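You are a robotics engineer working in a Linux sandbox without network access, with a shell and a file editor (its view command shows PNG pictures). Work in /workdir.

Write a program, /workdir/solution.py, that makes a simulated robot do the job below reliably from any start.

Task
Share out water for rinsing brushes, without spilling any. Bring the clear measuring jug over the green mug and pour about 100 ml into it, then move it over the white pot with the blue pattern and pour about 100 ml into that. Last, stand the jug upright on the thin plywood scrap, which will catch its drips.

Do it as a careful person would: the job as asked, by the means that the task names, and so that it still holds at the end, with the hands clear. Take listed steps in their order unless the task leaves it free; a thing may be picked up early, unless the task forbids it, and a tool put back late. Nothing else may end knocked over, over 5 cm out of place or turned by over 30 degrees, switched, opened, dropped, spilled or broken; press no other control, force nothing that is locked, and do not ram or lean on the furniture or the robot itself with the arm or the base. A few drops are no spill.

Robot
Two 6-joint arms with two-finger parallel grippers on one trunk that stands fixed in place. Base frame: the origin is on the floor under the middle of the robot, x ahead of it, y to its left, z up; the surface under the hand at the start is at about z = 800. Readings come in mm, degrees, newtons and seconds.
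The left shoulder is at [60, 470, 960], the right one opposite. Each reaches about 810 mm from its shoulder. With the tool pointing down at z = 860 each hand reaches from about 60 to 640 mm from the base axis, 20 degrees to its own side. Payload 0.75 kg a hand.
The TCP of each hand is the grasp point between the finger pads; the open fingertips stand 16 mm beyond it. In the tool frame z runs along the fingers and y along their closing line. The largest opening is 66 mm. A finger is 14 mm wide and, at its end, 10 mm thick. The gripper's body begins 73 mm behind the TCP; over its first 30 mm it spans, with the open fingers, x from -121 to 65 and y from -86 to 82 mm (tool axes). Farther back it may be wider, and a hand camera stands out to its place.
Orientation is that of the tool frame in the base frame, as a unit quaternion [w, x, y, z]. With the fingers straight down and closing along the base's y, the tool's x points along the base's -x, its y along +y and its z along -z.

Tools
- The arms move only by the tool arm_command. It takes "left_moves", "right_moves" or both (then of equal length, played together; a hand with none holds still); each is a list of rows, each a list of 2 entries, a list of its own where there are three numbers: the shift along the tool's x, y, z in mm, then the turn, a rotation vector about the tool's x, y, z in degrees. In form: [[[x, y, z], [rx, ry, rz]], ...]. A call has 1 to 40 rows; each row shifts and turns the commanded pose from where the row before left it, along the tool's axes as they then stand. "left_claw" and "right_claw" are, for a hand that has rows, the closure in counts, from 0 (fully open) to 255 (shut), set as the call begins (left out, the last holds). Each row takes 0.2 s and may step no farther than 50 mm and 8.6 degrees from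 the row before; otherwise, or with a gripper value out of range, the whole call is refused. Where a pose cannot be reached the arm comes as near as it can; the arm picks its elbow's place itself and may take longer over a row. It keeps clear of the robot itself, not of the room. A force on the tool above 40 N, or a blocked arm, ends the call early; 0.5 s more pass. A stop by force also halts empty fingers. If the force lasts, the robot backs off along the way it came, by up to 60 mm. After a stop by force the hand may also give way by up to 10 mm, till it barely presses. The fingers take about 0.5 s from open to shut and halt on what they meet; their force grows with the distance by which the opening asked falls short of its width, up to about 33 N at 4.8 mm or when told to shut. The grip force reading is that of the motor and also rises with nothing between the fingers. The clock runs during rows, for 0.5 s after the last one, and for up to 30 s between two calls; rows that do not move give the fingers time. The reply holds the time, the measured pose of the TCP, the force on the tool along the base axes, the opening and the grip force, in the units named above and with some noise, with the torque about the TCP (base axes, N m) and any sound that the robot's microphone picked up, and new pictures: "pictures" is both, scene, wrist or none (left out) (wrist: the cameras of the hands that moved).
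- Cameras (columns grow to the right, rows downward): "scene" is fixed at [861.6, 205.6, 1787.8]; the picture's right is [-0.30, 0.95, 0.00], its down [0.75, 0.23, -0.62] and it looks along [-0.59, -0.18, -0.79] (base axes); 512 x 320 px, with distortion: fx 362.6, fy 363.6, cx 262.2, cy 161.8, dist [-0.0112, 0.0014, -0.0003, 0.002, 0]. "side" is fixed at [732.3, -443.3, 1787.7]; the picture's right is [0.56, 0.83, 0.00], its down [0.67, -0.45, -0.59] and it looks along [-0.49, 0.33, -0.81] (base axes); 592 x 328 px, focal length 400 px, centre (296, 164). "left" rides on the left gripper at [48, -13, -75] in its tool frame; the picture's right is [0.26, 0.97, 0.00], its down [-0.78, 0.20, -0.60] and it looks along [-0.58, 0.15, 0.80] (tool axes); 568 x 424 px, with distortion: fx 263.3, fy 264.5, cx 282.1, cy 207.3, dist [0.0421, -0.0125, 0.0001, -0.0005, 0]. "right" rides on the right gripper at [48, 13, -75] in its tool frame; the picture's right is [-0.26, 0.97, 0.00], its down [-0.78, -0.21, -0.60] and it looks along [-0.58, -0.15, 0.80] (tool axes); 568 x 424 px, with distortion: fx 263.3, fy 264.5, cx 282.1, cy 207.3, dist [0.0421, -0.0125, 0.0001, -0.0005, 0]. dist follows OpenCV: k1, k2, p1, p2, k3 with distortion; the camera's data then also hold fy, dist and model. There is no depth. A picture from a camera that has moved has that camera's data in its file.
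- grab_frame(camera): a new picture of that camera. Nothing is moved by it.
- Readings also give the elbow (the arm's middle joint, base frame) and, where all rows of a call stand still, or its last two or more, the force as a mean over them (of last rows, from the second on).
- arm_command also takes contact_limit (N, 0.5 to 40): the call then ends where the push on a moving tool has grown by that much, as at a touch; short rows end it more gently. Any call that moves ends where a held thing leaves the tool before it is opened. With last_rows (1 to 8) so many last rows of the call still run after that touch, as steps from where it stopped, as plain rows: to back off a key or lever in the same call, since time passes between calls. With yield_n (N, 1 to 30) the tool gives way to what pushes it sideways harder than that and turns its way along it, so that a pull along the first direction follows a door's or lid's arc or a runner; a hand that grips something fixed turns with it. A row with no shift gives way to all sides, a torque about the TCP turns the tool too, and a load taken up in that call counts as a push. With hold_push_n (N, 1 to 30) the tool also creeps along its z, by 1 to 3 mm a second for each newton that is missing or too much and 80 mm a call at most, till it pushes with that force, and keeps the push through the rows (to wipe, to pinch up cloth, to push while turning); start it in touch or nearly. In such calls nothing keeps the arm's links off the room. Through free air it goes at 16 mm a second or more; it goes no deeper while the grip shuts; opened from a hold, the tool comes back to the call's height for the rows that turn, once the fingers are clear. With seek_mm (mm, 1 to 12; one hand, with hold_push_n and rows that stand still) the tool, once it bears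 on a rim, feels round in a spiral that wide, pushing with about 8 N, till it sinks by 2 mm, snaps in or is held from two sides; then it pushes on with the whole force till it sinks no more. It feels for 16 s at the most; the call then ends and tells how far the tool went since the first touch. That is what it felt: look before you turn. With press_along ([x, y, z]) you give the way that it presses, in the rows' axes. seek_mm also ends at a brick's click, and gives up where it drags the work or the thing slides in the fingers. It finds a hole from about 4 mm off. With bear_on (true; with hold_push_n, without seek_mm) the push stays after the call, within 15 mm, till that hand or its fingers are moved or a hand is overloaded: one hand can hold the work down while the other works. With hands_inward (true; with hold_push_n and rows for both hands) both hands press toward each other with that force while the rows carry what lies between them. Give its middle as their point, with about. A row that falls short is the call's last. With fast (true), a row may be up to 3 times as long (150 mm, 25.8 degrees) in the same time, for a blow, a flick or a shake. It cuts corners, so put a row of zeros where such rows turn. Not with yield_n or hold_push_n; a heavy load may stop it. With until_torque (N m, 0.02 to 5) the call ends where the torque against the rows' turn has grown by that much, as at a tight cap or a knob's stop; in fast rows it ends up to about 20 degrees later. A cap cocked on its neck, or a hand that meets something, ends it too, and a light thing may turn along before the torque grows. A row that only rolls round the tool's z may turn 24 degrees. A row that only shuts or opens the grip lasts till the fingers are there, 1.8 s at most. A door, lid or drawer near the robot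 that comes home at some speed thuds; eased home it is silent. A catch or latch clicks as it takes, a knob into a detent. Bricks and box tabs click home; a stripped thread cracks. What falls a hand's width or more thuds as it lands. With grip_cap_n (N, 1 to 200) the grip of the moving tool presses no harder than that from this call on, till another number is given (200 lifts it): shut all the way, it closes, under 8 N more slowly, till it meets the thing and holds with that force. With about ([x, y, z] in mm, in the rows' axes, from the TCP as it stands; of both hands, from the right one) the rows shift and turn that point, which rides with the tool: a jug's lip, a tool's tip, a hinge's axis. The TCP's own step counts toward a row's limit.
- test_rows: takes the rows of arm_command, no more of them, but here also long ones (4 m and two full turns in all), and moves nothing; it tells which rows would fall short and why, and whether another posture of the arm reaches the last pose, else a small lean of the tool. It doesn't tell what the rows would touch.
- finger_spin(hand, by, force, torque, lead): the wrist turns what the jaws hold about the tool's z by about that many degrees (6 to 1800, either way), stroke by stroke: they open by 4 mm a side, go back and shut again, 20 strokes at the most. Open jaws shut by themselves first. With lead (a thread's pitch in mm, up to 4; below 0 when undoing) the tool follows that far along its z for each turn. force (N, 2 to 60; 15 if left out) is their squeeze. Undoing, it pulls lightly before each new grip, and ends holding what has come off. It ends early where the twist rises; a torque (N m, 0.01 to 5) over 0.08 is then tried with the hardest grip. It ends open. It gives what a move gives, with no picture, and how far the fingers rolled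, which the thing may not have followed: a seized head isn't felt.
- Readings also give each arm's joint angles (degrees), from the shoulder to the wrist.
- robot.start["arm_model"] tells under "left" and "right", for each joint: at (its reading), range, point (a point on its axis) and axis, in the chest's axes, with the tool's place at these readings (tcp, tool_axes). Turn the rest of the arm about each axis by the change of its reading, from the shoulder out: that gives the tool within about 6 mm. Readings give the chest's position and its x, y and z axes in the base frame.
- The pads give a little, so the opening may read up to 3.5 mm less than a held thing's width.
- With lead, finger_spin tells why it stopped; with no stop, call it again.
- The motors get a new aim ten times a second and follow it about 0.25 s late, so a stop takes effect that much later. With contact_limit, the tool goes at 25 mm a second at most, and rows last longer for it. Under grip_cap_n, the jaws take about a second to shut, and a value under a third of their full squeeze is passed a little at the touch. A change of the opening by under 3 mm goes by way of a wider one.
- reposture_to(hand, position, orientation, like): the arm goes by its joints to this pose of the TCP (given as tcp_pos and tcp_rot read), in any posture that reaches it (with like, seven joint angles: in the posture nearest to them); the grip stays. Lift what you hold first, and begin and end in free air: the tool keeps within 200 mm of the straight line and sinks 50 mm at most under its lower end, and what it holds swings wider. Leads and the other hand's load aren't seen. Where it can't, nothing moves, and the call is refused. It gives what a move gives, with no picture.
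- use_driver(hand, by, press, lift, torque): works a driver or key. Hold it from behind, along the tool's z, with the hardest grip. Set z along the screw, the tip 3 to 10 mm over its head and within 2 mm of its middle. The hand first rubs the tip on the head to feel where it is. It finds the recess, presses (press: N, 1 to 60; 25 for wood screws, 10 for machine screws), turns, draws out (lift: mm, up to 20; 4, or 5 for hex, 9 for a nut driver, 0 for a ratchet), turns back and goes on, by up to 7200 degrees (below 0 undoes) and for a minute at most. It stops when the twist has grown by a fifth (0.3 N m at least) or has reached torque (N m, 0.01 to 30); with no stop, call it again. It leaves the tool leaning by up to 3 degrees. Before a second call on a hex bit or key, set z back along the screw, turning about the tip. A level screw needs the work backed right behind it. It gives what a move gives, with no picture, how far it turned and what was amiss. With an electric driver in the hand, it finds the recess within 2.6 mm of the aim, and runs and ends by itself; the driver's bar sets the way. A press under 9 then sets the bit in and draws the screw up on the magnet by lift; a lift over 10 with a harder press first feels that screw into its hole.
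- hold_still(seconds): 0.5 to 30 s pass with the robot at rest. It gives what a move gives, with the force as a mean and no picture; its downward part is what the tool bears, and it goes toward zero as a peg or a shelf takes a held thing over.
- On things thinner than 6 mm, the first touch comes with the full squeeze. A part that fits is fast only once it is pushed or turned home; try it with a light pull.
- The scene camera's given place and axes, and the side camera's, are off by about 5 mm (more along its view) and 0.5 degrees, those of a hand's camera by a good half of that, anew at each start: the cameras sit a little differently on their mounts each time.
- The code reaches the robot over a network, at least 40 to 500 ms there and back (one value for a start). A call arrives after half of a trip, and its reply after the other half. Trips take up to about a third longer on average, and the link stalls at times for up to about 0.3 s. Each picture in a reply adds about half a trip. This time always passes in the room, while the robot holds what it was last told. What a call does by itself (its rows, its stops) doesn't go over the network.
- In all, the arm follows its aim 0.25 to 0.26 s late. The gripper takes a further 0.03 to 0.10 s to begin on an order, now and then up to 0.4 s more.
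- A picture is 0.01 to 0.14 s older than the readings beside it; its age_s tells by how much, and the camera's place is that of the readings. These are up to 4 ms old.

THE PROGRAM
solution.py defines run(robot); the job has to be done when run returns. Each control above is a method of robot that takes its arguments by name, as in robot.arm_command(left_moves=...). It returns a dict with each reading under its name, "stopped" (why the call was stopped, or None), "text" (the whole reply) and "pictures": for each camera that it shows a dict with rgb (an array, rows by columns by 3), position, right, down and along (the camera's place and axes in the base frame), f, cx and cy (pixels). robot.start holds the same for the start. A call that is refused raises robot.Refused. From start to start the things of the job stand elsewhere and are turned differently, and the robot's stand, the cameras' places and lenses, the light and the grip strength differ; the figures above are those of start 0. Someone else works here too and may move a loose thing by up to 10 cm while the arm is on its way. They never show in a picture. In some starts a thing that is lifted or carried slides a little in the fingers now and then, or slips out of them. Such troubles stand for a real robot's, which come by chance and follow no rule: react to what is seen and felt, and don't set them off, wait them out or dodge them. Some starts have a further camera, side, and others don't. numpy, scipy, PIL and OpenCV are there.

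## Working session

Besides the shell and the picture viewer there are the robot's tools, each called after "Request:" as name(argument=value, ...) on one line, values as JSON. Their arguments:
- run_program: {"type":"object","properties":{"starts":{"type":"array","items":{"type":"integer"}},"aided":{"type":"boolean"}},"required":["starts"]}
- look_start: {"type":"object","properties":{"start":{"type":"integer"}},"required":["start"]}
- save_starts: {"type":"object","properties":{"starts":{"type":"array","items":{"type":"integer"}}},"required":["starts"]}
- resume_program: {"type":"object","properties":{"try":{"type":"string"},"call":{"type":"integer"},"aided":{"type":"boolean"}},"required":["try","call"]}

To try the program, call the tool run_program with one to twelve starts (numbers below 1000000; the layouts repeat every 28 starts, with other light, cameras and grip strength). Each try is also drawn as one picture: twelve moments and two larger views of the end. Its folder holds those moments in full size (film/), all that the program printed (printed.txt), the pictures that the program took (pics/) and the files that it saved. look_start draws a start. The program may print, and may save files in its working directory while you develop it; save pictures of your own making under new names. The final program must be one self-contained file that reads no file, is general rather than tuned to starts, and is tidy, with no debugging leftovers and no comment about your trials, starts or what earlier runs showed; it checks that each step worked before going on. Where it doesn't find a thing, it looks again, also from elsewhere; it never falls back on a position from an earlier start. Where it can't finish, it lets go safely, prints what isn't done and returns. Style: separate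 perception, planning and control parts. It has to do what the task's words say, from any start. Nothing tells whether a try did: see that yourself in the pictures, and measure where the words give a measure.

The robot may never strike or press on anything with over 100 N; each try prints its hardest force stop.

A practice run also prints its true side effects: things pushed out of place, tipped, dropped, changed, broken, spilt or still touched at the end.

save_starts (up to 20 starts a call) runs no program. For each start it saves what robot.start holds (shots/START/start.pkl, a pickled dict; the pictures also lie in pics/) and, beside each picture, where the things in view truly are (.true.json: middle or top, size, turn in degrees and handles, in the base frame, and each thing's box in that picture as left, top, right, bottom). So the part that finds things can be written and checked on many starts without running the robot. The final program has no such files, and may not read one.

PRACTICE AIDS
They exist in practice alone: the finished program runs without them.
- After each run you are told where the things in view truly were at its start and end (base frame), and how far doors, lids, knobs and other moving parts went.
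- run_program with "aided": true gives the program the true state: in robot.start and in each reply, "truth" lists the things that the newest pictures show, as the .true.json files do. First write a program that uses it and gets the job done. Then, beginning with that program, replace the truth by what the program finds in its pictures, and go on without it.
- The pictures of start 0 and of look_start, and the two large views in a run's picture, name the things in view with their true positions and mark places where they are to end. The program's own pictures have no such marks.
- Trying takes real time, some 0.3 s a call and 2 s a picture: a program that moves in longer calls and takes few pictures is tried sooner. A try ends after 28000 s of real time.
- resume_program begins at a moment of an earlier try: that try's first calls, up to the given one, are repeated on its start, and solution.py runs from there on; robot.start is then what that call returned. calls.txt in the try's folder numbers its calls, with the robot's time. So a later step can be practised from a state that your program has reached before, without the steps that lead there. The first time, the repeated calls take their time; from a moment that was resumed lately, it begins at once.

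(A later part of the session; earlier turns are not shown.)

```bash
cd /workdir; cat src/d_picture.py src/e_belief.py
```

```text
# =============================================================================
# Perception
# =============================================================================

FEATURE_MIX = np.array([[-0.55, 0, 1], [-0.5, 1, -0.5], [0, 0, 1], [1, 0, 0]], np.float32)
FEATURE_STEP = np.array([4.0, 6.0, 16.0, 24.0])      # a plain edge in each feature
FINGER_OUTLINE = np.array([[x, y, z] for z, half, inner, outer in ((18, 8, -1, 5), (-55, 33, 4, 40))
                           for x in (-half, half) for y in (inner, outer)], float)


class Picture:
    """One camera picture with its lens model and colour features."""

    def __init__(self, name, data):
        self.name = name
        self.rgb = data["rgb"]
        u, _, v = np.linalg.svd(np.array([data["right"], data["down"], data["along"]]).T)
        self.stated_pose = shift(*data["position"])
        self.stated_pose[:3, :3] = u @ v
        self.focal = np.array([data["f"], data.get("fy", data["f"])], float)
        self.centre = np.array([data["cx"], data["cy"]], float)
        self.distortion = np.array(data.get("dist", np.zeros(5)), float)
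        mixed = cv2.GaussianBlur(self.rgb.astype(np.float32), (0, 0), 0.7) @ FEATURE_MIX.T
        self.features = np.ascontiguousarray(mixed / FEATURE_STEP, np.float32)
        self.open = np.zeros(self.rgb.shape[:2], np.uint8)
        self.open[3:-3, 3:-3] = 1
        soft = cv2.GaussianBlur(self.features, (0, 0), 1.0)
        slope = np.stack([cv2.Sobel(soft, cv2.CV_32F, *d) / 3 for d in ((1, 0), (0, 1))], -1)
        self.slope = slope / (np.linalg.norm(slope, axis=-1, keepdims=True) + 0.5)

    def project(self, points):
        """Pixels of points given in the camera's frame; NaN behind or far beside it."""
        depth = np.where(points[..., 2] > 5, points[..., 2], np.nan)
        x, y = points[..., 0] / depth, points[..., 1] / depth
        r = np.minimum(x * x + y * y, 2.5)
        k1, k2, p1, p2, k3 = self.distortion
        bent = np.stack([x * k + 2 * p1 * x * y + p2 * (r + 2 * x * x),
                         y * k + p1 * (r + 2 * y * y) + 2 * p2 * x * y], -1)
        return bent * self.focal + self.centre

    def hide(self, points):
        """Mask out the convex body with these corners (camera frame)."""
        pixels = self.project(points)
        pixels = np.clip(pixels[np.isfinite(pixels).all(1)], -4000, 4000)
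        if len(pixels) > 2:
            cv2.fillConvexPoly(self.open, cv2.convexHull(pixels.astype(np.int32)), 0)

    def shows(self, pixels):
        height, width = self.open.shape
        p = np.nan_to_num(pixels, nan=-1.0)
        return self.open[np.clip(p[..., 1], 0, height - 1).astype(int),
                         np.clip(p[..., 0], 0, width - 1).astype(int)] > 0

    def sample(self, image, pixels):
        p = np.nan_to_num(pixels, nan=-9.0).astype(np.float32)
        return cv2.remap(image, p[..., 0], p[..., 1], cv2.INTER_LINEAR, borderMode=cv2.BORDER_REPLICATE)

    def trace(self, edges, pose):
        """Pixels and inward normals of model edges whose owner has `pose` in the camera's frame."""
        points = edges[:, :3]
        pixels = self.project(apply(pose, points))
        along = unit(self.project(apply(pose, points + 0.2 * edges[:, 3:6])) - pixels)
        inward = self.project(apply(pose, points + 0.2 * edges[:, 6:9])) - pixels
        normal = np.stack([-along[:, 1], along[:, 0]], -1)
        return pixels, normal * np.sign((normal * inward).sum(1, keepdims=True))

    def agreement(self, pixels, normal, feature, moves):
        """How well the edges match the picture, summed, after each move (n x 2, pixels)."""
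        height, width = self.open.shape
        x, y = (np.rint(pixels[:, k:k + 1] + moves[:, k]).astype(np.int32) for k in (0, 1))
        index = np.clip(y, 0, height - 1) * width + np.clip(x, 0, width - 1)
        slope = self.slope.reshape(-1, 2)[index * len(FEATURE_MIX) + feature.astype(np.int32)[:, None]]
        match = slope[..., 0] * normal[:, :1] + slope[..., 1] * normal[:, 1:]
        return (np.maximum(match, 0) ** 3 * self.open.ravel()[index]).sum(0)

    def steps(self, pixels, normal, feature, reach):
        """Offsets along each normal, and how much the feature rises there."""
        offsets = np.arange(-reach - 1, reach + 1.01, 0.5)
        line = pixels[:, None] + offsets[:, None] * normal[:, None]
        beside = 1.5 * normal[:, None, ::-1] * [1, -1]
        level = sum(self.sample(self.features, line + k * beside) for k in (-1, 0, 1)) / 3
        level = level[np.arange(len(pixels)), :, feature.astype(int)]
        return offsets[2:-2], level[:, 4:] - level[:, :-4]

    def nearest_edges(self, pixels, normal, feature, spread):
        """For each model point the offset to the likeliest edge, and that edge's weight."""
        offsets, rise = self.steps(pixels, normal, feature, max(3, round(3 * spread)))
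        peak = np.zeros(rise.shape, bool)
        peak[:, 1:-1] = (rise[:, 1:-1] > rise[:, :-2]) & (rise[:, 1:-1] >= rise[:, 2:])
        score = peak * np.tanh(np.maximum(rise - 0.25, 0)) * np.exp(-0.5 * (offsets / spread / 1.5) ** 2)
        rows, best = np.arange(len(pixels)), np.clip(score.argmax(1), 1, len(offsets) - 2)
        a, b, c = (rise[rows, best + k] for k in (-1, 0, 1))
        fine = np.clip(0.5 * (a - c) / (a - 2 * b + c - 1e-9), -1, 1)
        return offsets[best] + 0.5 * fine, score[rows, best]

    def edge_motion(self, edges, pose, normal):
        """How far each edge point moves along its normal per unit twist of its owner."""
        points = edges[:, :3]
        seen = apply(pose, points)
        pull = normal * self.focal / seen[:, 2:]
        pull = np.column_stack([pull, -(pull * seen[:, :2]).sum(1) / seen[:, 2]]) @ pose[:3, :3]
        return np.hstack([np.radians(np.cross(points, pull)), pull])


@dataclass
class View:
    """The edges of one thing as a camera should see them."""
    pose: np.ndarray        # of the thing in the camera's frame
    edges: np.ndarray
    pixels: np.ndarray
    normal: np.ndarray
    contrast: np.ndarray    # 0..1, how plainly each edge should show


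@dataclass
class Fit:
    """A thing's pose in one picture."""
    twist: np.ndarray       # from the expected pose
    information: np.ndarray
    matched: float          # edge points that lie on an edge of the picture
    expected: float         # edge points that should

    @property
    def share(self):
        return self.matched / max(self.expected, 1.0)


def spread_of(degrees, millimetres):
    return np.array([degrees] * 3 + [millimetres] * 3, float)


class Belief:
    """Kalman estimate of the things' poses and of the errors of arms and cameras."""

    PRIORS = {**{hand + " joints": np.array([1.0, 0.4, 0.4, 3.5, 1.8, 2.4]) for hand in HANDS},
              **{hand + " base": spread_of(0.3, 5) for hand in HANDS},
              **{hand: spread_of(0.25, 2.7) for hand in HANDS},
              "scene": spread_of(0.4, 6), "side": spread_of(0.4, 6), "shake": spread_of(0.1, 0.7),
              **{name: np.ones(6) for name in EDGES}}
    MODEL_NOISE = np.diag(spread_of(0.25, 0.5) ** 2)
    SCATTER = np.random.default_rng(0).normal(size=(30, 6)) * (np.arange(30) > 0)[:, None]

    def __init__(self):
        self.slot = {name: slice(6 * i, 6 * i + 6) for i, name in enumerate(self.PRIORS)}
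        self.x = np.zeros(6 * len(self.slot))
        self.cov = np.diag(np.concatenate(list(self.PRIORS.values())) ** 2)
        self.anchor = {}        # pose of each known thing; of the held jug, in the tool frame
        self.unturned = set()   # round things whose turn is not known yet
        self.holder = None
        self.joints, self.opening = {}, {}
        self.overview = None    # a fixed camera's picture, for the table's brightness

    # --- poses ---------------------------------------------------------------

    def mounting(self, hand, x=None):
        x = self.x if x is None else x
        return shift(*SHOULDER[hand]) @ from_twist(x[..., self.slot[hand + " base"]]) @ shift(*-SHOULDER[hand])

    def frames(self, hand, q, x=None):
        """True link frames of an arm whose joints read q."""
        x = self.x if x is None else x
        base = self.mounting(hand, x)
        return [base @ f for f in arm_frames(hand, q + x[..., self.slot[hand + " joints"]])]

    def tool(self, hand, q=None, x=None):
        return self.frames(hand, self.joints[hand] if q is None else q, x)[-1]

    def solve(self, hand, pose, wrist):
        """Joint readings at which the tool truly has `pose`."""
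        return joints_for(hand, inverse(self.mounting(hand)) @ pose, wrist) - self.x[self.slot[hand + " joints"]]

    def balls(self, hand, q=None, opening=None):
        return arm_balls(self.frames(hand, self.joints[hand] if q is None else q),
                         self.opening[hand] if opening is None else opening)

    def camera(self, picture, x=None, q=None):
        x = self.x if x is None else x
        pose = picture.stated_pose
        if picture.name in HANDS:
            pose = self.tool(picture.name, picture.joints if q is None else q, x) @ picture.mount
        return pose @ from_twist(x[..., self.slot[picture.name]] + x[..., self.slot["shake"]])

    def pose(self, name, x=None):
        x = self.x if x is None else x
        pose = self.anchor[name] @ from_twist(x[..., self.slot[name]])
        return self.tool(self.holder, None, x) @ pose if name == "jug" and self.holder else pose

    def grip(self):
        """Pose of the held jug in the tool frame."""
        return self.anchor["jug"] @ from_twist(self.x[self.slot["jug"]])

    def slope(self, function):
        """A pose-valued function of the state, and its twist per unit of each state."""
        poses = function(self.x + np.vstack([0 * self.x, 0.01 * np.eye(len(self.x))]))
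        return poses[0], to_twist(inverse(poses[0]) @ poses[1:]).T / 0.01

    def relation(self, picture, name, q=None):
        return self.slope(lambda x: inverse(self.camera(picture, x, q)) @ self.pose(name, x))

    # --- changes -------------------------------------------------------------

    def forget(self, name, cov):
        s = self.slot[name]
        self.x[s] = self.cov[s] = self.cov[:, s] = 0
        self.cov[s, s] = cov

    def stand(self, name, x, y, yaw, place_sd, yaw_sd, z=TABLE_Z):
        """Believe that a thing stands upright at about this place."""
        self.anchor[name] = shift(x, y, z) @ turn(2, yaw)
        self.forget(name, np.diag(np.square([0.1, 0.1, yaw_sd, place_sd, place_sd, 0.3])))

    def spin(self, name, degrees, yaw_sd):
        """Believe that a thing is turned about its axis by that much more."""
        s = self.slot[name]
        change = np.eye(len(self.x))
        change[s, s] = np.kron(np.eye(2), turn(2, -degrees)[:3, :3])
        self.anchor[name] = self.anchor[name] @ turn(2, degrees)
        self.x, self.cov = change @ self.x, change @ self.cov @ change.T
        self.cov[s.start + 2, s.start + 2] += yaw_sd ** 2

    def snapshot(self):
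        return self.x.copy(), self.cov.copy(), dict(self.anchor), set(self.unturned)

    def restore(self, saved):
        self.x, self.cov, self.anchor, self.unturned = (part.copy() for part in saved)

    def correct(self, slope, twist, information):
        """Take in a measured twist, given with its (possibly singular) information."""
        pull = self.cov @ slope.T
        prior = slope @ pull + self.MODEL_NOISE
        self.x += pull @ np.linalg.solve(prior, twist)
        self.cov -= pull @ np.linalg.solve(information @ prior + np.eye(6), information) @ pull.T
        self.cov = (self.cov + self.cov.T) / 2

    # --- what a camera should see ----------------------------------------------

    def blockers(self, picture, name):
        """Balls that may hide the named thing from this camera."""
        balls = [self.balls(hand) for hand in HANDS if hand != picture.name]
        for other, radius, z in (("mug", 45, 50), ("pot", 82, 68)):
            if other != name and other in self.anchor:
                balls.append([[*(self.pose(other)[:3, 3] + [0, 0, z]), radius]])
        return np.vstack(balls)

    def darkness(self, eye, points):
        """0..1: how dark the table is behind each point."""
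        if self.overview is None:
            return np.ones(len(points))
        picture, camera, bright = self.overview
        ray = points - eye
        spots = points + ray * ((TABLE_Z - points[:, 2:]) / np.minimum(ray[:, 2:], -1))
        pixels = picture.project(apply(inverse(camera), spots))
        dark = 1 - 0.8 * picture.sample(bright, pixels[:, None])[:, 0]
        return np.where(picture.shows(pixels) & (spots[:, 0] < 700), dark, 0.4)

    def view(self, picture, name, pose, world, blockers, plain=False):
        """The visible edges of a thing at `pose` in the camera's frame and `world` in the room."""
        eye = inverse(pose)[:3, 3]
        edges = EDGES[name](eye, plain or name in self.unturned)
        pixels, normal = picture.trace(edges, pose)
        eye, points = apply(world, eye[None]), apply(world, edges[:, :3])
        ray, to_ball = unit(points - eye), blockers[:, :3] - eye
        along = ray @ to_ball.T
        in_line = ((to_ball ** 2).sum(1) - along ** 2 < blockers[:, 3] ** 2) & (along > 0)
        hidden = (in_line & (along < np.linalg.norm(points - eye, axis=1)[:, None] + 8)).any(1)
        keep = picture.shows(pixels) & np.isfinite(normal).all(1) & ~hidden
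        contrast = np.ones(len(edges))
        if name in ("jug", "pot") and keep.any():
            contrast = np.minimum(self.darkness(eye, points), np.where(in_line.any(1), 0.4, 1))
        return View(pose, edges[keep], pixels[keep], normal[keep], contrast[keep])

    # --- measuring ---------------------------------------------------------------

    def fit(self, picture, name):
        """Find a thing near where it is believed to be. Returns the Fit and its slope."""
        pose, slope = self.relation(picture, name)
        prior = slope @ self.cov @ slope.T + self.MODEL_NOISE
        world, blockers = self.pose(name), self.blockers(picture, name)

        def view_at(twist):
            move = from_twist(twist)
            return self.view(picture, name, pose @ move, world @ move, blockers)

        fits = [self._refine(picture, view_at, twist, prior)
                for twist in self._guesses(picture, view_at, prior)]
        stiffness = np.linalg.inv(prior)
        return max(fits, key=lambda f: f.matched - 0.5 * f.twist @ stiffness @ f.twist), slope

    def _guesses(self, picture, view_at, prior):
        """The best few twists from scattering the pose and sliding it over the picture."""
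        view = view_at(np.zeros(6))
        if len(view.edges) < 12:
            return [np.zeros(6)]
        motion = picture.edge_motion(view.edges, view.pose, view.normal)
        if np.einsum("ij,jk,ik->i", motion, prior, motion).max() < 1.5 ** 2:
            return [np.zeros(6)]
        middle = np.tile(view.edges[:, :3].mean(0), (2, 1))
        slide = picture.edge_motion(middle, view.pose, np.eye(2))
        slide_cov = slide @ prior @ slide.T
        gain = prior @ slide.T @ np.linalg.inv(slide_cov)
        reach = min(60, math.ceil(3.5 * math.sqrt(slide_cov.diagonal().max())))
        steps = np.arange(-reach, reach + 1, 1 + reach // 12)
        moves = np.stack(np.meshgrid(steps, steps), -1).reshape(-1, 2)
        unlikely = 0.25 * np.einsum("ij,jk,ik->i", moves, np.linalg.inv(slide_cov), moves)
        found = []
        for twist in self.SCATTER @ np.linalg.cholesky(prior).T:
            twist = twist - gain @ slide @ twist
            view = view_at(twist)
            score = picture.agreement(view.pixels, view.normal, view.edges[:, 9], moves) - unlikely
            found.append((score.max(), twist + gain @ moves[score.argmax()]))
        return [twist for _, twist in sorted(found, key=lambda f: -f[0])[:4]]

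    @staticmethod
    def _refine(picture, view_at, twist, prior):
        stiffness = np.linalg.inv(prior)
        for spread in (2.5, 2.5, 2, 1.5, 1.5, 1, 1, 1):
            view = view_at(twist)
            if len(view.edges) < 12:
                return Fit(twist, np.zeros((6, 6)), 0, 0)
            offset, found = picture.nearest_edges(view.pixels, view.normal, view.edges[:, 9], spread)
            motion = picture.edge_motion(view.edges, view.pose, view.normal)
            noise = 0.65 * spread
            weight = found * view.contrast / (noise ** 2 + offset ** 2)
            information = motion.T @ (weight[:, None] * motion)
            twist = twist + np.linalg.solve(information + stiffness,
                                            motion.T @ (weight * offset) - stiffness @ twist)
        on_edge = (np.abs(offset) < 0.9) & (found > 0.3)
        return Fit(twist, information, float(on_edge @ view.contrast), float(view.contrast.sum()))

    def search(self, picture, name, tiles, yaws, plain, half=30, step=4):
        """Scores, places and yaws of the best stand in each square tile of the table."""
        camera, blockers = inverse(self.camera(picture)), self.blockers(picture, name)
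        steps = np.arange(-half, half + 1, step)
        cells = np.stack([*np.meshgrid(steps, steps), np.full((len(steps),) * 2, 40)], -1).reshape(-1, 3)
        found = []
        for (x, y), yaw in itertools.product(tiles, yaws):
            world = shift(x, y, TABLE_Z) @ turn(2, yaw)
            view = self.view(picture, name, camera @ world, world, blockers, plain)
            if len(view.edges) < 20:
                continue
            spots = picture.project(apply(camera, np.vstack([[0, 0, 40], cells]) + world[:3, 3]))
            score = picture.agreement(view.pixels, view.normal, view.edges[:, 9],
                                      np.nan_to_num(spots[1:] - spots[0], nan=999))
            found.append((score.max(), *(cells[score.argmax(), :2] + [x, y]), yaw))
        return sorted(found, reverse=True)
```

```bash
cd /workdir; cat src/f_eyes.py src/g_planning.py
```

```text
class Eyes:
    """Turns pictures into updates of the belief."""

    ENOUGH = 18             # edge points that must be in view to judge a thing
    GOOD, FAIR = 0.75, 0.5  # shares of them that match: beyond doubt, and still usable

    def __init__(self, belief):
        self.belief = belief
        self.samples = {}       # the latest picture of each camera

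    def picture(self, name, data, tool=None):
        """A Picture; for a hand's camera, `tool` is the read pose of that hand."""
        picture = Picture(name, data)
        if name in HANDS:
            picture.joints = self.belief.joints[name]
            picture.mount = inverse(tool_pose(name, picture.joints)) @ picture.stated_pose
            for side in (-1, 1):
                finger = (FINGER_OUTLINE + [0, self.belief.opening[name] / 2, 0]) * [1, side, 1]
                picture.hide(apply(inverse(picture.stated_pose) @ tool, finger))
        self.samples[name] = picture
        return picture

    def map_brightness(self, picture):
        """Remember where the table is bright: the clear jug hardly shows there."""
        red = cv2.GaussianBlur(picture.rgb[..., 1].astype(np.float32), (0, 0), 2)
        bright = np.clip((red / np.percentile(red, 97) - 0.35) / 0.3, 0, 1).astype(np.float32)
        self.belief.overview = picture, self.belief.camera(picture), bright

    def candidates(self, name, pictures, tiles):
        """Likely stands (x, y, yaw) of a thing anywhere on these tiles, best first."""
        b = self.belief
        taken = [(b.pose(other)[:2, 3], SOLIDS[other][0][1]) for other in ("mug", "pot")
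                 if other != name and other in b.anchor]
        yaws = range(0, 180, 10) if name == "plywood" else [0]
        found = []
        for picture in pictures:
            hits = b.search(picture, name, tiles, yaws, plain=True)
            hits = [h for h in hits if all(math.dist(h[1:3], xy) > r + 35 for xy, r in taken)]
            found.append(np.array(hits[:150]).reshape(-1, 4))
        stands = []
        for hit in np.vstack(found):
            near = [f[np.linalg.norm(f[:, 1:3] - hit[1:3], axis=1) < 25, 0] for f in found]
            stands.append((sum(n.max(initial=0) for n in near) + 0.01 * hit[0], *hit[1:]))
        distinct = []
        for stand in sorted(stands, reverse=True):
            if all(math.dist(stand[1:3], other[:2]) > 50 for other in distinct):
                distinct.append(stand[1:])
        return distinct[:4]

    def adopt(self, name, stand, place_sd):
        """Believe in a stand that `candidates` gave."""
        self.belief.stand(name, *stand, place_sd, 5)
        if name in ("jug", "mug"):
            self.belief.unturned.add(name)

    def observe(self, picture, focus=()):
        """Update the belief from a picture. Returns the Fit of each thing that was seen.

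        Things in `focus` are also looked for nearby, in case they have been moved.
        """
        b = self.belief
        b.forget("shake", np.diag(b.PRIORS["shake"] ** 2))
        seen = {}
        for name in [n for n in EDGES if n in b.anchor]:
            fit, slope = b.fit(picture, name)
            if fit.expected < self.ENOUGH:
                continue
            if name in focus and fit.share < self.GOOD and not (name == "jug" and b.holder):
                fit, slope = self._find_moved(picture, name, fit) or (fit, slope)
            if fit.share >= self.FAIR and name in b.unturned:
                fit, slope = self._find_turn(picture, name, fit) or (fit, slope)
            if fit.share >= (self.FAIR if name in focus else self.GOOD - 0.1):
                b.correct(slope, fit.twist, fit.information)
                seen[name] = fit
        b.x[b.slot["shake"]] = 0
        return seen

    def _find_moved(self, picture, name, old):
        """Adopt a stand nearby if the thing matches it clearly better than the believed one."""
        b = self.belief
        here, saved = b.pose(name)[:2, 3], b.snapshot()
        tiles = [here + d for d in itertools.product(range(-120, 121, 60), repeat=2)]
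        for stand in self.candidates(name, [picture], tiles)[:2]:
            self.adopt(name, stand, 10)
            fit, slope = b.fit(picture, name)
            if fit.share > max(0.6, old.share + 0.2) and fit.matched > max(30, 1.25 * old.matched):
                return fit, slope
            b.restore(saved)
        return None

    def _find_turn(self, picture, name, plain):
        """Find which way the handle points, where the picture leaves no doubt."""
        b = self.belief
        pose = b.relation(picture, name)[0] @ from_twist(plain.twist)
        world, blockers = b.pose(name) @ from_twist(plain.twist), b.blockers(picture, name)
        if name == "jug" and np.linalg.norm(pose[:3, 3]) / picture.focal[0] > 1.6:
            return None
        b.unturned.discard(name)
        yaws = np.arange(0, 360, 3)
        moves = np.array([[0, 0], [1, 0], [-1, 0], [0, 1], [0, -1]])
        scores = []
        for yaw in yaws:
            view = b.view(picture, name, pose @ turn(2, yaw), world @ turn(2, yaw), blockers)
            out = np.hypot(*view.edges[:, :2].T) > SOLIDS[name][0][1]
            scores.append(picture.agreement(view.pixels[out], view.normal[out], view.edges[out, 9], moves).max())
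        scores = np.array(scores)
        best = yaws[scores.argmax()]
        if scores.max() < 2 + 1.5 * scores[np.abs(wrap(yaws - best)) > 25].max():
            b.unturned.add(name)
            return None
        b.spin(name, best, 3)
        return b.fit(picture, name)

    def water_level(self, picture, low, high):
        """Height of the water on the jug's axis between low and high, or None if unclear."""
        b = self.belief
        world = b.pose("jug")
        pose = inverse(b.camera(picture)) @ world
        return None


# =============================================================================
# Planning
# =============================================================================

WRISTS = (-1, 1)
APPROACH = 55.0
LIFTS = np.arange(0.0, 161, 20)
STAND_EDGE, STAND_TOP = 170.0, 835.0      # the robot's own base plate
RIMS = {"mug": (MUG_RADIUS, MUG_HEIGHT), "pot": (POT_RADIUS, POT_HEIGHT)}
JUG_BALLS = np.column_stack([
    np.vstack([circle(jug_radius(z), z, around(14) + np.pi / 14) for z in (0, 35, 70, 100, 125, 145)]
              + [[LIP, (64, 0, 130), (HANDLE_X - 6, 0, 42), (HANDLE_X - 6, 0, 90)]]),
    np.ones(88)])


def rest_posture():
    return np.array([0.0, -35, 95, 0, 100, 0])


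@dataclass
class Grasp:
    """A way to hold the jug by its handle."""
    tool: np.ndarray        # pose of the tool in the jug's frame
    opening: float          # of the fingers on the way in
    width: float            # between them once they hold
    droop: float            # degrees by which the jug then hangs forward
    pours: bool             # firm enough to pour with

    @property
    def hanging(self):
        """Expected pose of the carried jug in the tool frame."""
        pivot = shift(*self.tool[:3, 3])
        return inverse(self.tool) @ pivot @ turn(1, self.droop) @ inverse(pivot)


def side_grasp(side, height=88, pitch=12, skew=0, deep=1):
    """One finger goes through the handle, so that the jug cannot slide out."""
    tool = shift(HANDLE_X, 0, height) @ turn(2, side * (90 - skew)) @ turn(1, 90 + pitch) @ shift(0, 0, deep)
    return Grasp(tool, 30, HANDLE_THICKNESS, 3, True)


def top_grasp(roll):
    """From above: needs little room, and serves to move the upright jug."""
    return Grasp(shift(HANDLE_X, 0, 108) @ turn(1, 178) @ turn(2, roll), 50, HANDLE_WIDTH, 1, False)


GRASPS = [side_grasp(side, pitch=pitch, skew=skew) for pitch, skew in ((12, 0), (26, 10)) for side in (-1, 1)]
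GRASPS += [top_grasp(0), top_grasp(180)]


@dataclass
class Leg:
    """One spell of carrying: pick the jug up, pour into `targets`, stand it at `stand`."""
    hand: str
    grasp: Grasp
    targets: list
    stand: np.ndarray
    last: bool


def ball_gap(first, second):
    """Least distance between two sets of balls; `first` may have leading axes."""
    distance = np.linalg.norm(first[..., :, None, :3] - second[..., None, :, :3], axis=-1)
    return (distance - first[..., :, None, 3] - second[..., None, :, 3]).min((-1, -2))


def solid_gap(balls, solids):
    """Least distance from balls to upright cylinders (x, y, radius, top)."""
    beside = np.hypot(balls[..., None, 0] - solids[:, 0], balls[..., None, 1] - solids[:, 1]) - solids[:, 2]
    above = balls[..., None, 2] - solids[:, 3]
    distance = np.hypot(np.maximum(beside, 0), np.maximum(above, 0)) + np.minimum(np.maximum(beside, above), 0)
    return (distance - balls[..., None, 3]).min((-1, -2))


def joint_line(start, end, step=4.0):
    return np.linspace(start, end, 2 + int(np.abs(end - start).max() / step))


def shortfall(value, ample, least):
    """0 where `value` is ample, rising to 1 at the least allowed, and infinite below."""
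    value = np.nan_to_num(value, nan=-999.0)
    return np.where(value < least, np.inf, np.clip((ample - value) / (ample - least), 0, 1) ** 2)


class Planner:
    """Chooses postures and paths from the belief. It moves nothing."""

    def __init__(self, belief):
        self.belief = belief
        self.random = np.random.default_rng(1)

    # --- clearance -------------------------------------------------------------

    def solids(self, skip=()):
        b = self.belief
        rows = [(*SHOULDER[hand][:2], 85, 930) for hand in HANDS]
        for name in b.anchor:
            if name in skip or (name == "jug" and b.holder):
                continue
            pose = b.pose(name)
            for x, radius, height in SOLIDS[name]:
                if name in b.unturned:
                    x, radius = 0, abs(x) + radius
                rows.append((*apply(pose, np.array([[x, 0, 0]]))[0, :2], radius, TABLE_Z + height))
        return np.array(rows)

    def floor(self, balls):
        """Height to stay above: away from the job's things, tall clutter may stand."""
        things = np.array([self.belief.pose(name)[:2, 3] for name in self.belief.anchor] or [[400, 0]])
        away = np.linalg.norm(balls[..., None, :2] - things, axis=-1).min(-1)
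        clutter = np.clip(2 * np.minimum(away - 290, balls[..., 0] - 400), 0, 290)
        return np.where(balls[..., 0] - balls[..., 3] < STAND_EDGE, STAND_TOP, TABLE_Z + 15 + clutter)

    def gap(self, hand, q, opening, grip=None, skip=(), alone=False):
        """Clearance of the arm at postures q, and of the jug if held with `grip`."""
        b = self.belief
        frames = b.frames(hand, q)
        balls = arm_balls(frames, opening)
        forearm = len(hand_balls(0))
        upper_arm = forearm + len(FOREARM_BALLS)
        moving = balls[..., :upper_arm, :]
        gaps = [(moving[..., 2] - moving[..., 3] - self.floor(moving)).min(-1),
                solid_gap(moving, self.solids(skip)),
                ball_gap(balls[..., :forearm - 2, :], balls[..., upper_arm:, :]),
                ball_gap(balls[..., 8:forearm - 2, :], balls[..., forearm:upper_arm - 1, :]) + 18]
        if grip is not None:
            jug = apply(frames[-1] @ grip, JUG_BALLS[:, :3])
            jug = np.concatenate([jug, np.ones(jug.shape[:-1] + (1,))], -1)
            gaps += [solid_gap(jug, self.solids([*skip, "jug"])), ball_gap(jug[..., ::2, :], balls[..., forearm:, :])]
            balls = np.concatenate([balls, jug[..., ::2, :]], -2)
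        if not alone:
            other = b.balls(OTHER[hand])
            if b.holder == OTHER[hand]:
                other = np.vstack([other, np.column_stack([apply(b.pose("jug"), JUG_BALLS[::3, :3]),
                                                           np.full(len(JUG_BALLS[::3]), 15)])])
            gaps.append(ball_gap(balls, other) - 25)
        return np.nan_to_num(np.min(gaps, 0), nan=-999.0)

    @staticmethod
    def strain(q):
        """Cost of postures near a joint limit or with the elbow almost straight."""
        return shortfall(joint_margin(q), 20, 4) + shortfall(q[..., 2], 50, 27)

    def chain_cost(self, q, gap):
        """Cost of going through the postures along the last but one axis of q."""
        with np.errstate(invalid="ignore"):
            jump = np.abs(np.diff(q, axis=-2)).max((-1, -2))
        return self.strain(q).max(-1) + shortfall(gap, 35, 11) + shortfall(-jump, -20, -45)

    # --- picking up and standing -------------------------------------------------

    def stand_postures(self, hand, grasp, stands, wrist):
        """Postures on the way in to the handle, and on the way up with the jug, for each stand."""
        tool = stands[..., None, :, :] @ grasp.tool
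        way_in = self.belief.solve(hand, tool @ shift(0, 0, np.linspace(-APPROACH, 0, 3)), wrist)
        return way_in, self.belief.solve(hand, shift(0, 0, LIFTS) @ tool, wrist)

    def stand_cost(self, hand, grasp, stands, wrist):
        """Cost of picking the jug up from, or standing it at, each stand."""
        way_in, way_up = self.stand_postures(hand, grasp, stands, wrist)
        cost = self.chain_cost(np.concatenate([way_in, way_up[:, :3]], 1), 99)
        ok = np.isfinite(cost)
        if ok.any():
            gap = self.gap(hand, way_in[ok], grasp.opening, skip=["jug"], alone=True).min(-1)
            cost[ok] += (shortfall(gap, 35, 8) + 0.3 * shortfall(-np.abs(way_in[ok, -1, 3]), -100, -170)
                         + 0.1 * np.isinf(self.strain(way_up[ok])).sum(-1))
        return cost

    # --- pouring -------------------------------------------------------------------

    def pour_poses(self, target, bearing, tilts):
        """Poses of the jug as it tips toward `bearing`, its lip over the target."""
        radius, height = RIMS[target]
        tilts = np.asarray(tilts, float)
        drop = JUG_HEIGHT * np.cos(np.radians(tilts)) * np.clip((58 - tilts) / 30, 0, 1)
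        back = radius * 0.2 + 50 * np.clip((40 - tilts) / 40, 0, 1)
        lip = shift(-back, 0, height + 26 + np.maximum(drop, 0)) @ turn(1, tilts) @ shift(*-LIP)
        return shift(*self.belief.pose(target)[:3, 3]) @ turn(2, np.asarray(bearing)[..., None]) @ lip

    def pour_options(self, hand, grip, target):
        """Feasible (cost, bearing, wrist) of pouring into the target, best first."""
        bearings, options = np.arange(0, 360, 10), []
        tools = self.pour_poses(target, bearings, np.arange(0, 81, 8)) @ inverse(grip)
        for wrist in WRISTS:
            q = self.belief.solve(hand, tools, wrist)
            ok = np.isfinite(self.chain_cost(q, 99))
            if ok.any():
                q = q[ok]
                gap = self.gap(hand, q, HANDLE_THICKNESS, grip, alone=True).min(-1)
                cost = (self.chain_cost(q, gap + 8) + shortfall(np.abs(q[:, -5:, 4]).min(-1), 30, 8)
                        + 0.3 * shortfall(-np.abs(q[:, 0, 3]), -100, -170))
                options += [(c, a, wrist) for c, a in zip(cost, bearings[ok]) if np.isfinite(c)]
        return sorted(options)

    # --- the order of legs -------------------------------------------------------------

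    def free_spots(self, known):
        """Places between the things, where the table is known to be flat and free."""
        b = self.belief
        corners = [b.pose(name)[:2, 3] for name in ("mug", "pot", "plywood")] + list(known)
        hull = cv2.convexHull(np.array(corners, np.float32))
        board = inverse(b.pose("plywood"))
        spots = []
        for x, y in itertools.product(range(240, 640, 30), range(-400, 300, 45)):
            off_board = np.abs(apply(board, np.array([[x, y, 0]]))[0, :2]) - np.array(PLYWOOD_SIZE[:2]) / 2
            if cv2.pointPolygonTest(hull, (x, y), False) >= 0 and np.linalg.norm(np.maximum(off_board, 0)) > 70:
                spots.append((x, y))
        return np.array(spots + [tuple(p) for p in known])

    def stands_at(self, spots, z):
        """Stands at these spots in every turn, and the cost of how near they are to the things."""
        stands = (shift(spots[:, 0], spots[:, 1], z)[:, None] @ turn(2, np.arange(0, 360, 15))).reshape(-1, 4, 4)
        balls = np.concatenate([apply(stands, JUG_BALLS[:, :3]), np.ones((len(stands), len(JUG_BALLS), 1))], -1)
        cost = shortfall(solid_gap(balls, self.solids(["jug"])), 50, 8)
        return stands[np.isfinite(cost)], cost[np.isfinite(cost)]

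    def final_stands(self):
        board = self.belief.pose("plywood")
        along = np.array([0, -18, 18])
        spots = apply(board, np.stack([along, 0 * along, 0 * along], -1))
        stands, cost = self.stands_at(spots, TABLE_Z + PLYWOOD_SIZE[2])
        return stands, cost + 0.03 * np.linalg.norm(stands[:, :2, 3] - board[:2, 3], axis=1)

    def next_leg(self, targets, known_spots, held=None, avoid=()):
        """First leg of the cheapest way to serve the targets in order and end on the plywood.

        `held` is the (hand, grasp) that has the jug already; `avoid` lists those that failed here.
        """
        leg_cost = 2.0
        spots, spot_cost = self.stands_at(self.free_spots(known_spots), TABLE_Z)
        finals, final_cost = self.final_stands()
        ways = list(itertools.product(HANDS, GRASPS))

        def cost_at(stands):
            return np.array([np.min([self.stand_cost(hand, grasp, stands, w) for w in WRISTS], 0)
                             + (0 if grasp.pours else 1.5) for hand, grasp in ways])

        def pour_cost(hand, grasp, target):
            options = self.pour_options(hand, grasp.hanging, target) if grasp.pours else []
            return options[0][0] if options else np.inf

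        at_spot, at_final = cost_at(spots) + spot_cost / 2, cost_at(finals) + final_cost
        pours = np.array([[pour_cost(*way, t) for t in targets] for way in ways]).reshape(len(ways), -1)
        stages = len(targets) + 1
        from_spot = np.full((stages, len(spots)), np.inf)
        for _ in range(5):
            ending = at_spot[None] + from_spot[:, None]
            onward = ending.min(-1)
            onward[-1] = np.minimum(onward[-1], at_final.min(-1, initial=np.inf))
            carrying = np.array([[pours[:, k:j].sum(1) + onward[j] + (0 if j >= k else np.inf)
                                  for j in range(stages)] for k in range(stages)])
            from_spot = (leg_cost + at_spot[None] + carrying.min(1)[..., None]).min(1)

        def listed(pairs):
            return np.array([any(hand == h and grasp is g for h, g in pairs) for hand, grasp in ways])

        if held:
            first = np.where(listed([held]), 0, np.inf)
        else:
            first = cost_at(self.belief.pose("jug")[None])[:, 0] + np.where(listed(avoid), 3, 0)
        total = carrying[0] + first
        done, way = np.unravel_index(total.argmin(), total.shape)
        self.debug_total = total.min()
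        if not np.isfinite(total[done, way]):
            return None
        last = done == len(targets) and at_final[way].min(initial=np.inf) <= onward[done, way]
        stand = finals[at_final[way].argmin()] if last else spots[ending[done, way].argmin()]
        return Leg(*ways[way], targets[:done], stand, last)

    # --- paths ---------------------------------------------------------------------------

    def route(self, hand, goal, opening, tries=60):
        """Postures that take the empty hand to `goal` clear of everything, or None."""
        start = self.belief.joints[hand]
        ends = self.gap(hand, np.array([start, goal]), opening)

        def clear(path):
            gone = np.r_[0, np.abs(np.diff(path, axis=0)).max(1).cumsum()]
            need = np.minimum(30, np.minimum(ends[0] - 3 + gone, ends[1] - 3 + gone[-1] - gone))
            return (self.gap(hand, path, opening) >= need).all()

        def raised(q, amount):
            return q - amount * np.array([0, 1, 0.2, 0, 0, 0])

        middle = (start + goal) / 2
        detours = [[], [raised(middle, 12)], [raised(start, 15), raised(goal, 15)],
                   [raised(start, 30), raised(goal, 30)], [raised(start, 15), rest_posture(), raised(goal, 15)]]
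        detours += [[raised(q, 15) + self.random.normal(size=6) * [20, 15, 15, 20, 20, 20] for q in (start, goal)]
                    for _ in range(tries)]
        for vias in detours:
            if all(np.isfinite(self.strain(v)) for v in vias):
                points = [start, *vias, goal]
                pieces = [joint_line(a, c) for a, c in zip(points, points[1:])]
                if clear(np.vstack(pieces)):
                    return pieces
        return None

    def carry_route(self, hand, goal, start=None):
        """Postures that carry the jug upright to `goal` clear of everything, or None."""
        b = self.belief
        start = b.joints[hand] if start is None else start
        grip, opening = b.grip(), b.opening[hand]

        def attitude(q):
            jug = b.tool(hand, q) @ grip
            return np.concatenate([57.3 * jug[..., 2, :2], jug[..., 2:3, 3] / 6], -1)

        ends = self.gap(hand, np.array([start, goal]), opening, grip)
        for rise, bend in itertools.product((0, 50, 110), (0, 20, -20)):
            path = joint_line(start, goal, 3)
            hump = np.sin(np.linspace(0, np.pi, len(path)))[:, None]
            wanted = np.linspace(attitude(start), attitude(goal), len(path)) + hump * [0, 0, rise / 6]
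            path = path + hump * [0, -bend, bend, 0, 0, 0]
            for _ in range(14):
                now = attitude(path)
                slope = (attitude(path[:, None] + 0.1 * np.eye(6)) - now[:, None]) / 0.1
                step = np.linalg.solve(slope.transpose(0, 2, 1) @ slope + 0.05 * np.eye(3),
                                       (wanted - now)[..., None])
                path = path + np.clip(0.7 * (slope @ step)[..., 0], -10, 10)
            smooth = np.abs(np.diff(path, axis=0)).max() < 12 and np.abs(attitude(path) - wanted).max() < 4
            if (smooth and joint_margin(path).min() > 2 and path[:, 2].min() > 22
                    and self.gap(hand, path, opening, grip).min() >= min(20, ends.min() - 3)):
                return path
        return None

    # --- looking -----------------------------------------------------------------------------

    def viewpoints(self, picture, point, elevations, distances):
        """Clear postures from which a hand's camera sees `point` between or above the fingers."""
        hand = picture.name
        grid = np.array(list(itertools.product(range(0, 360, 20), elevations, distances, range(0, 360, 30))), float)
        grid[:, 0] += self.random.uniform(-10, 10, len(grid))
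        cameras = (shift(*point) @ turn(2, grid[:, 0]) @ turn(1, 90 + grid[:, 1]) @ shift(0, 0, -grid[:, 2])
                   @ turn(2, grid[:, 3]) @ turn(0, -13))
        tools = cameras @ inverse(picture.mount)
        q = np.vstack([self.belief.solve(hand, tools, wrist) for wrist in WRISTS])
        with np.errstate(invalid="ignore"):
            q = q[(self.strain(q) < 0.9) & (np.abs(q[:, 4]) > 12) & (np.abs(q[:, 3]) < 135)]
        q = self.random.permutation(q)[:260]
        return q[self.gap(hand, q, FULL_OPENING) > 30] if len(q) else q

    def best_views(self, picture, postures, names, goal):
        """The postures, ordered by how little doubt about `goal` a picture from there would leave."""
        b = self.belief
        slope = b.slope(goal)[1] * spread_of(0.7, 1)[:, None]
        saved, doubts = b.snapshot(), []
        blockers = {name: b.blockers(picture, name) for name in names}
        for q in postures:
            b.forget("shake", np.diag(b.PRIORS["shake"] ** 2))
            unseen = 0.0
            for name in names:
                pose, relation = b.relation(picture, name, q)
                view = b.view(picture, name, pose, b.pose(name), blockers[name])
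                motion = picture.edge_motion(view.edges, pose, view.normal)
                b.correct(relation, np.zeros(6), motion.T @ (view.contrast[:, None] ** 2 * motion))
                unseen += 2 * max(0.0, 1 - view.contrast.sum() / 90)
            travel = np.abs(q - b.joints[picture.name]).max() / 600
            doubts.append(math.sqrt(np.trace(slope @ b.cov @ slope.T)) + unseen + travel)
            b.restore(saved)
        return postures[np.argsort(doubts)]
```

```bash
cd /workdir; cat src/h_control.py src/i_job.py dev/hook.py dev/x1.py dev/lib.py dev/t4.py
```

```text
# =============================================================================
# Control
# =============================================================================

class Trouble(Exception):
    """A step did not work."""


def read_pose(reply, hand):
    w, x, y, z = reply[hand + "_tcp_rot"]
    pose = shift(*reply[hand + "_tcp_pos"])
    pose[:3, :3] = Rotation.from_quat([x, y, z, w]).as_matrix()
    return pose


class Arms:
    """Drives the arms along joint paths, making up for the joints' friction and sag."""

    LAG = np.array([0.05, 0.9, 0.35, 0.1, 0.2, 0.15])    # degrees by which a moving joint trails
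    BRISK, CAREFUL, SLOW = (44, 8.0), (24, 4.5), (8, 2.0)  # mm and degrees per row
    ROWS = 40

    def __init__(self, robot, belief):
        self.robot, self.belief = robot, belief
        self.read, self.order, self.aim = {}, {}, {}
        self.sag = {hand: np.zeros(6) for hand in HANDS}
        self.trail = {hand: np.zeros(6) for hand in HANDS}
        self.note(robot.start)
        for hand in HANDS:
            self.synchronise(hand)

    def note(self, reply):
        for hand in HANDS:
            self.read[hand] = read_pose(reply, hand)
            self.belief.joints[hand] = np.delete(np.array(reply[hand + "_joint angles"], float), 2)
            self.belief.opening[hand] = reply[hand + "_grip_width"]
        self.reply = reply
        return reply

    def synchronise(self, hand):
        """Make the robot's commanded pose a known one: rows only say how to change it."""
        q = self.belief.joints[hand]
        pose = tool_pose(hand, q + self.sag[hand])
        x, y, z, w = Rotation.from_matrix(pose[:3, :3]).as_quat().tolist()
        try:
            self.note(self.robot.reposture_to(hand=hand, position=pose[:3, 3].tolist(), orientation=[w, x, y, z],
                                              like=np.insert(q + self.sag[hand], 2, 0).tolist()))
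        except self.robot.Refused:
            pose = self.read[hand]
        self.order[hand], self.aim[hand], self.trail[hand] = pose, q, np.zeros(6)

    def send(self, hand, postures, rest=2, **options):
        """One call: a row for each posture, then `rest` rows that stand still."""
        poses = [self.order[hand]]
        for q in postures:
            self.trail[hand] = np.clip(self.trail[hand] + (q - self.aim[hand]) / 0.25, -1, 1)
            self.aim[hand] = q
            poses.append(tool_pose(hand, q + self.sag[hand] + self.LAG * self.trail[hand]))
        poses = np.array(poses + poses[-1:] * rest)
        rows = [[t[3:].tolist(), t[:3].tolist()] for t in to_twist(inverse(poses[:-1]) @ poses[1:])]
        reply = self.note(self.robot.arm_command(**{hand + "_moves": rows}, **options))
        self.order[hand] = poses[-1]
        miss = to_twist(inverse(poses[-1]) @ self.read[hand])
        if reply["stopped"] or np.linalg.norm(miss[3:]) > 60:
            self.synchronise(hand)
            raise Trouble(f"the {hand} arm was stopped: {reply['stopped'] or 'it fell short'}")
        return reply

    def follow(self, hand, path, speed, **options):
        """Go along a path of postures, easing in and out."""
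        path = np.vstack([self.aim[hand], path[1:]])
        poses = tool_pose(hand, path)
        steps = to_twist(inverse(poses[:-1]) @ poses[1:])
        rows = np.max([np.linalg.norm(steps[:, 3:], axis=1) / speed[0],
                       np.linalg.norm(steps[:, :3], axis=1) / speed[1],
                       np.abs(np.diff(path, axis=0)).max(1) / (1.6 * speed[1])], 0)
        along = np.r_[0, np.cumsum(rows + 1e-6)]
        calls = math.ceil(along[-1] / (self.ROWS - 9))
        count = math.ceil(along[-1] / calls) + 4
        pace = np.minimum(np.minimum(np.arange(count) + 1, count - np.arange(count)), 4)
        for call in range(calls):
            marks = (call + pace.cumsum() / pace.sum()) * along[-1] / calls
            postures = np.stack([np.interp(marks, along, joint) for joint in path.T], -1)
            reply = self.send(hand, postures, **(options if call == calls - 1 else {}))
        return reply

    def settle(self, hand, tolerance=1.5, tries=4):
        """Nudge the arm until it reads the posture aimed at."""
        for _ in range(tries):
            error = self.aim[hand] - self.belief.joints[hand]
            miss = to_twist(inverse(tool_pose(hand, self.aim[hand])) @ self.read[hand])
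            if np.linalg.norm(miss * spread_of(1.8, 1)) < tolerance:
                return
            error = np.clip(np.where(np.abs(error) > 0.12, error, 0), -2.5, 2.5)
            self.sag[hand] = self.sag[hand] + 0.9 * error
            self.trail[hand] = np.where(error == 0, self.trail[hand], 0.75 * np.sign(error) + 0.25 * self.trail[hand])
            self.send(hand, [self.aim[hand]], rest=2)

    def fingers(self, hand, opening):
        """Set the fingers' opening (0 shuts them hard) and return the width that results."""
        claw = round(255 * (1 - opening / FULL_OPENING))
        self.send(hand, [], rest=5, **{hand + "_claw": claw})
        return self.belief.opening[hand]

    def wait(self, seconds):
        self.note(self.robot.hold_still(seconds=seconds))

    def photograph(self, camera):
        """A new picture, together with fresh readings."""
        if camera in HANDS:
            return self.send(camera, [], rest=1, pictures="wrist")["pictures"][camera]
        return self.robot.grab_frame(camera=camera)["pictures"][camera]


# =============================================================================
# The job
# =============================================================================

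class Job:
    TILES = list(itertools.product(range(240, 661, 60), range(-620, 450, 60)))

    def __init__(self, robot):
        self.start = robot.start
        self.belief = Belief()
        self.eyes = Eyes(self.belief)
        self.planner = Planner(self.belief)
        self.fixed = [name for name in ("scene", "side") if name in robot.start["pictures"]]
        self.arms = Arms(robot, self.belief)

    # --- moving and looking ---------------------------------------------------------

    def go(self, hand, posture):
        """Take the empty hand to a posture. False if no clear way is found."""
        pieces = self.planner.route(hand, posture, self.belief.opening[hand])
        for piece in pieces or ():
            self.arms.follow(hand, piece, Arms.BRISK)
        return pieces is not None

    def rest(self, hand):
        if np.abs(self.belief.joints[hand] - rest_posture()).max() > 4 and not self.go(hand, rest_posture()):
            raise Trouble(f"no clear way to draw back the {hand} arm")

    def snap(self, camera):
        data = self.arms.photograph(camera)
        return self.eyes.picture(camera, data, self.arms.read.get(camera))

    def look(self, hand, point, names, goal, elevations=(42, 58, 75), distances=(230, 310, 390)):
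        """Move a hand to the best place to see the named things. Returns picture and Fits."""
        if self.belief.opening[hand] < FULL_OPENING - 3:
            self.arms.fingers(hand, FULL_OPENING)
        sample = self.eyes.samples[hand]
        postures = self.planner.viewpoints(sample, point, elevations, distances)[:50]
        for posture in self.planner.best_views(sample, postures, names, goal)[:5]:
            if self.go(hand, posture):
                picture = self.snap(hand)
                return picture, self.eyes.observe(picture, names)
        return None, {}

    def survey(self):
        """Find all four things."""
        b, eyes = self.belief, self.eyes
        first = [self.snap(hand) for hand in HANDS]
        for hand in HANDS:
            self.rest(hand)
        pictures = [self.snap(camera) for camera in self.fixed]
        eyes.map_brightness(pictures[0])
        for name in EDGES:
            eyes.adopt(name, eyes.candidates(name, pictures, self.TILES)[0], 20)
        for picture in pictures + first:
            eyes.observe(picture)


# ---- development only ----
import pickle, time
_NAMES={'jug':'measuring jug','mug':'mug','pot':'flower pot','plywood':'plywood scrap'}
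class _Log:
    def __init__(s,robot): s._r=robot; s.start=robot.start; s.Refused=robot.Refused; s.calls=[('start',{},robot.start)]; s.truth={}; s.take(robot.start)
    def take(s,r):
        for x in r.get('truth') or []: s.truth[x['name']]=x
    def __getattr__(s,name):
        def call(**kw):
            try: r=getattr(s._r,name)(**kw)
            except s.Refused as e:
                s.calls.append((name,kw,{'refused':str(e)})); print('REFUSED',name,str(e)[:200]); raise
            s.calls.append((name,kw,r)); s.take(r); return r
        return call
    def save(s): pickle.dump(s.calls,open('calls.pkl','wb'))
def _true(log,name):
    x=log.truth[_NAMES[name]]; off={'jug':14,'mug':19}.get(name,0); a=np.radians(x['yaw'])
    return np.array([x['centre'][0]-off*np.cos(a),x['centre'][1]-off*np.sin(a),x['yaw']+(180 if name=='jug' else 0)])
def _r(v,n=0): return np.round(np.asarray(v,float),n).tolist() if n else np.round(np.asarray(v,float)).astype(int).tolist()
def run(robot):
    log=_Log(robot)
    try: _run(log)
    finally: log.save()
def _run(log):
    j=Job(log); b=j.belief; A=j.arms; P=j.planner; j.survey()
    top=lambda:b.pose('jug')[:3,3]+[0,0,90]
    for k in range(3):
        if 'jug' in b.unturned: j.look('right',top(),['jug'],lambda x:inverse(b.tool('right',None,x))@b.pose('jug',x),(75,85),(230,300))
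    def jugerr():
        t=_true(log,'jug'); m=_true(log,'mug'); return _r([*(b.pose('jug')[:2,3]-t[:2]),wrap(heading(b.pose('jug'))-t[2])],1)
    print('jug',jugerr(),b.unturned)
    def inhand(tag,H,grasp):
        log.grab_frame(camera='scene'); t=log.truth['measuring jug']; off=np.r_[_OFF,0]
        K=inverse(b.tool(H)@inverse(grasp.tool)); c=apply(K,np.array([t['centre']])+off)[0]; h=apply(K,np.array(t['handles'])+off)[0]; v=c-h
        print(f"  {tag} c{_r(c-[-14,0,72.5])} h{_r(h-[-94.5,0,80])} droop {-math.degrees(math.atan2(v[2],v[0]))-5.3:.0f} yaw {math.degrees(math.atan2(v[1],v[0])):.0f} tilt {t['tilt']}/{lean(inverse(K)):.0f} w{b.opening[H]:.1f} f{A.reply[H+'_grip_force']:.0f}")
    for pitch,skew in ((12,0),(26,10),(38,17)):
        opts=[(P.stand_cost(H,g,b.pose('jug')[None],w)[0]+(H=='left'),H,s,w,g) for H in HANDS for s in(-1,1) for w in WRISTS for g in [side_grasp(s,pitch=pitch,skew=skew)]]
        c,H,s,w,g=min(opts,key=lambda o:o[0]); print('grasp',pitch,skew,H,s,w,round(c,1))
        if not np.isfinite(c): continue
        j.rest(OTHER[H])
        for k in range(4):
            q=P.stand_postures(H,g,b.pose('jug'),w)[0][-1]; goal=lambda x:inverse(b.tool(H,q,x))@b.pose('jug',x)@g.tool
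            S=b.slope(goal)[1]; sd=np.sqrt(np.diag(S@b.cov@S.T))
            if np.linalg.norm(sd[3:])<2.5 and k: break
            pic,seen=j.look(H,top(),['jug'],goal)
        global _OFF; _OFF=np.mean([b.pose(n)[:2,3]-_true(log,n)[:2] for n in('mug','pot','plywood')],0)
        print('  looks',k,'sd',_r(sd,1),'jug',jugerr(),'off',_r(_OFF,1))
        A.fingers(H,g.opening); way_in,way_up=P.stand_postures(H,g,b.pose('jug'),w)
        if not j.go(H,way_in[0]): print('no route'); continue
        A.settle(H); A.follow(H,way_in,A.SLOW); A.settle(H); inhand('in',H,g)
        A.fingers(H,0); inhand('shut',H,g); stand=b.pose('jug'); b.anchor['jug']=g.hanging; b.forget('jug',np.eye(6)); b.holder=H; sag=A.sag[H].copy()
        up=way_up[np.isfinite(P.strain(way_up))]; A.follow(H,up,A.SLOW); A.settle(H); inhand('lift',H,g); print('  sag',_r(A.sag[H]-sag,1))
        M=b.tool(H,up[-1])@inverse(g.tool); piv=shift(HANDLE_X,0,88)
        for a in(-25,35,0):
            Q=b.solve(H,M@piv@turn(1,np.linspace(lean(b.tool(H)@inverse(g.tool))*np.sign((inverse(M)@b.tool(H)@inverse(g.tool))[0,2]),a,12))@inverse(piv)@g.tool,w)
            if not np.isfinite(P.chain_cost(Q,99)): print('  skip',a); continue
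            A.follow(H,Q,A.CAREFUL); inhand(f't{a}',H,g)
        A.follow(H,up[::-1][:-1],A.CAREFUL); A.settle(H); A.sag[H]=(A.sag[H]+sag)/2; A.follow(H,up[:2][::-1],A.SLOW); A.sag[H]=sag; A.send(H,[A.aim[H]]); inhand('down',H,g)
        A.fingers(H,g.opening); A.follow(H,way_in[::-1],A.SLOW); b.holder=None; b.stand('jug',*stand[:2,3],heading(stand),8,8)
        log.grab_frame(camera='scene'); print('  left at',jugerr())
import pickle,sys,glob,json
sys.path.insert(0,'/workdir/dev')
from mont import mont
def load(*names):
    src=''.join(open(f).read() for n in names for f in sorted(glob.glob(f'/workdir/src/{n}*.py')))
    open('/workdir/tmp/_m.py','w').write(src); return compile(src,'/workdir/tmp/_m.py','exec')
NAMES={'jug':'measuring jug','mug':'mug','pot':'flower pot','plywood':'plywood scrap'}
def tthing(t,name):
    t=t['truth'] if isinstance(t,dict) and 'truth' in t else t
    t=t['things'] if isinstance(t,dict) else t
    for x in t:
        if x['name']==NAMES[name]: return x
def txy(t,name):
    import numpy as np
    x=tthing(t,name)
    if x is None: return None
    off={'jug':14,'mug':19}.get(name,0); a=np.radians(x['yaw'])
    return np.array([x['centre'][0]-off*np.cos(a),x['centre'][1]-off*np.sin(a),x['yaw']+(180 if name=='jug' else 0)])
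def runlog(run): return pickle.load(open(f'/workdir/runs/{run}/log.pkl','rb'))
from lib import *
exec(load('a','b','c','d_','e_','f_','g_'))
import time
np.set_printoptions(suppress=True,linewidth=200,precision=1)
for s in range(28):
    t=json.load(open(f'/workdir/shots/{s}/pics/000_scene.true.json')); b=Belief(); pl=Planner(b)
    for h in HANDS: b.joints[h]=rest_posture(); b.opening[h]=66
    for n in EDGES: b.stand(n,*txy(t,n),1,1)
    targets=['mug','pot']; known=[b.pose('jug')[:2,3]]; out=[]; t0=time.time()
    for k in range(5):
        leg=pl.next_leg(targets,known)
        if leg is None: out.append('NONE'); break
        out.append(f"{leg.hand[0].upper()}{[g is leg.grasp for g in GRASPS].index(True)}{leg.targets}({pl.debug_total:.1f})->{'END' if leg.last else (leg.stand[:2,3].round().tolist(),round(heading(leg.stand)))}")
        if leg.last: break
        targets=targets[len(leg.targets):]; b.stand('jug',*leg.stand[:2,3],heading(leg.stand),1,1)
    print(s,' '.join(out).replace("'",""),round(time.time()-t0))
```

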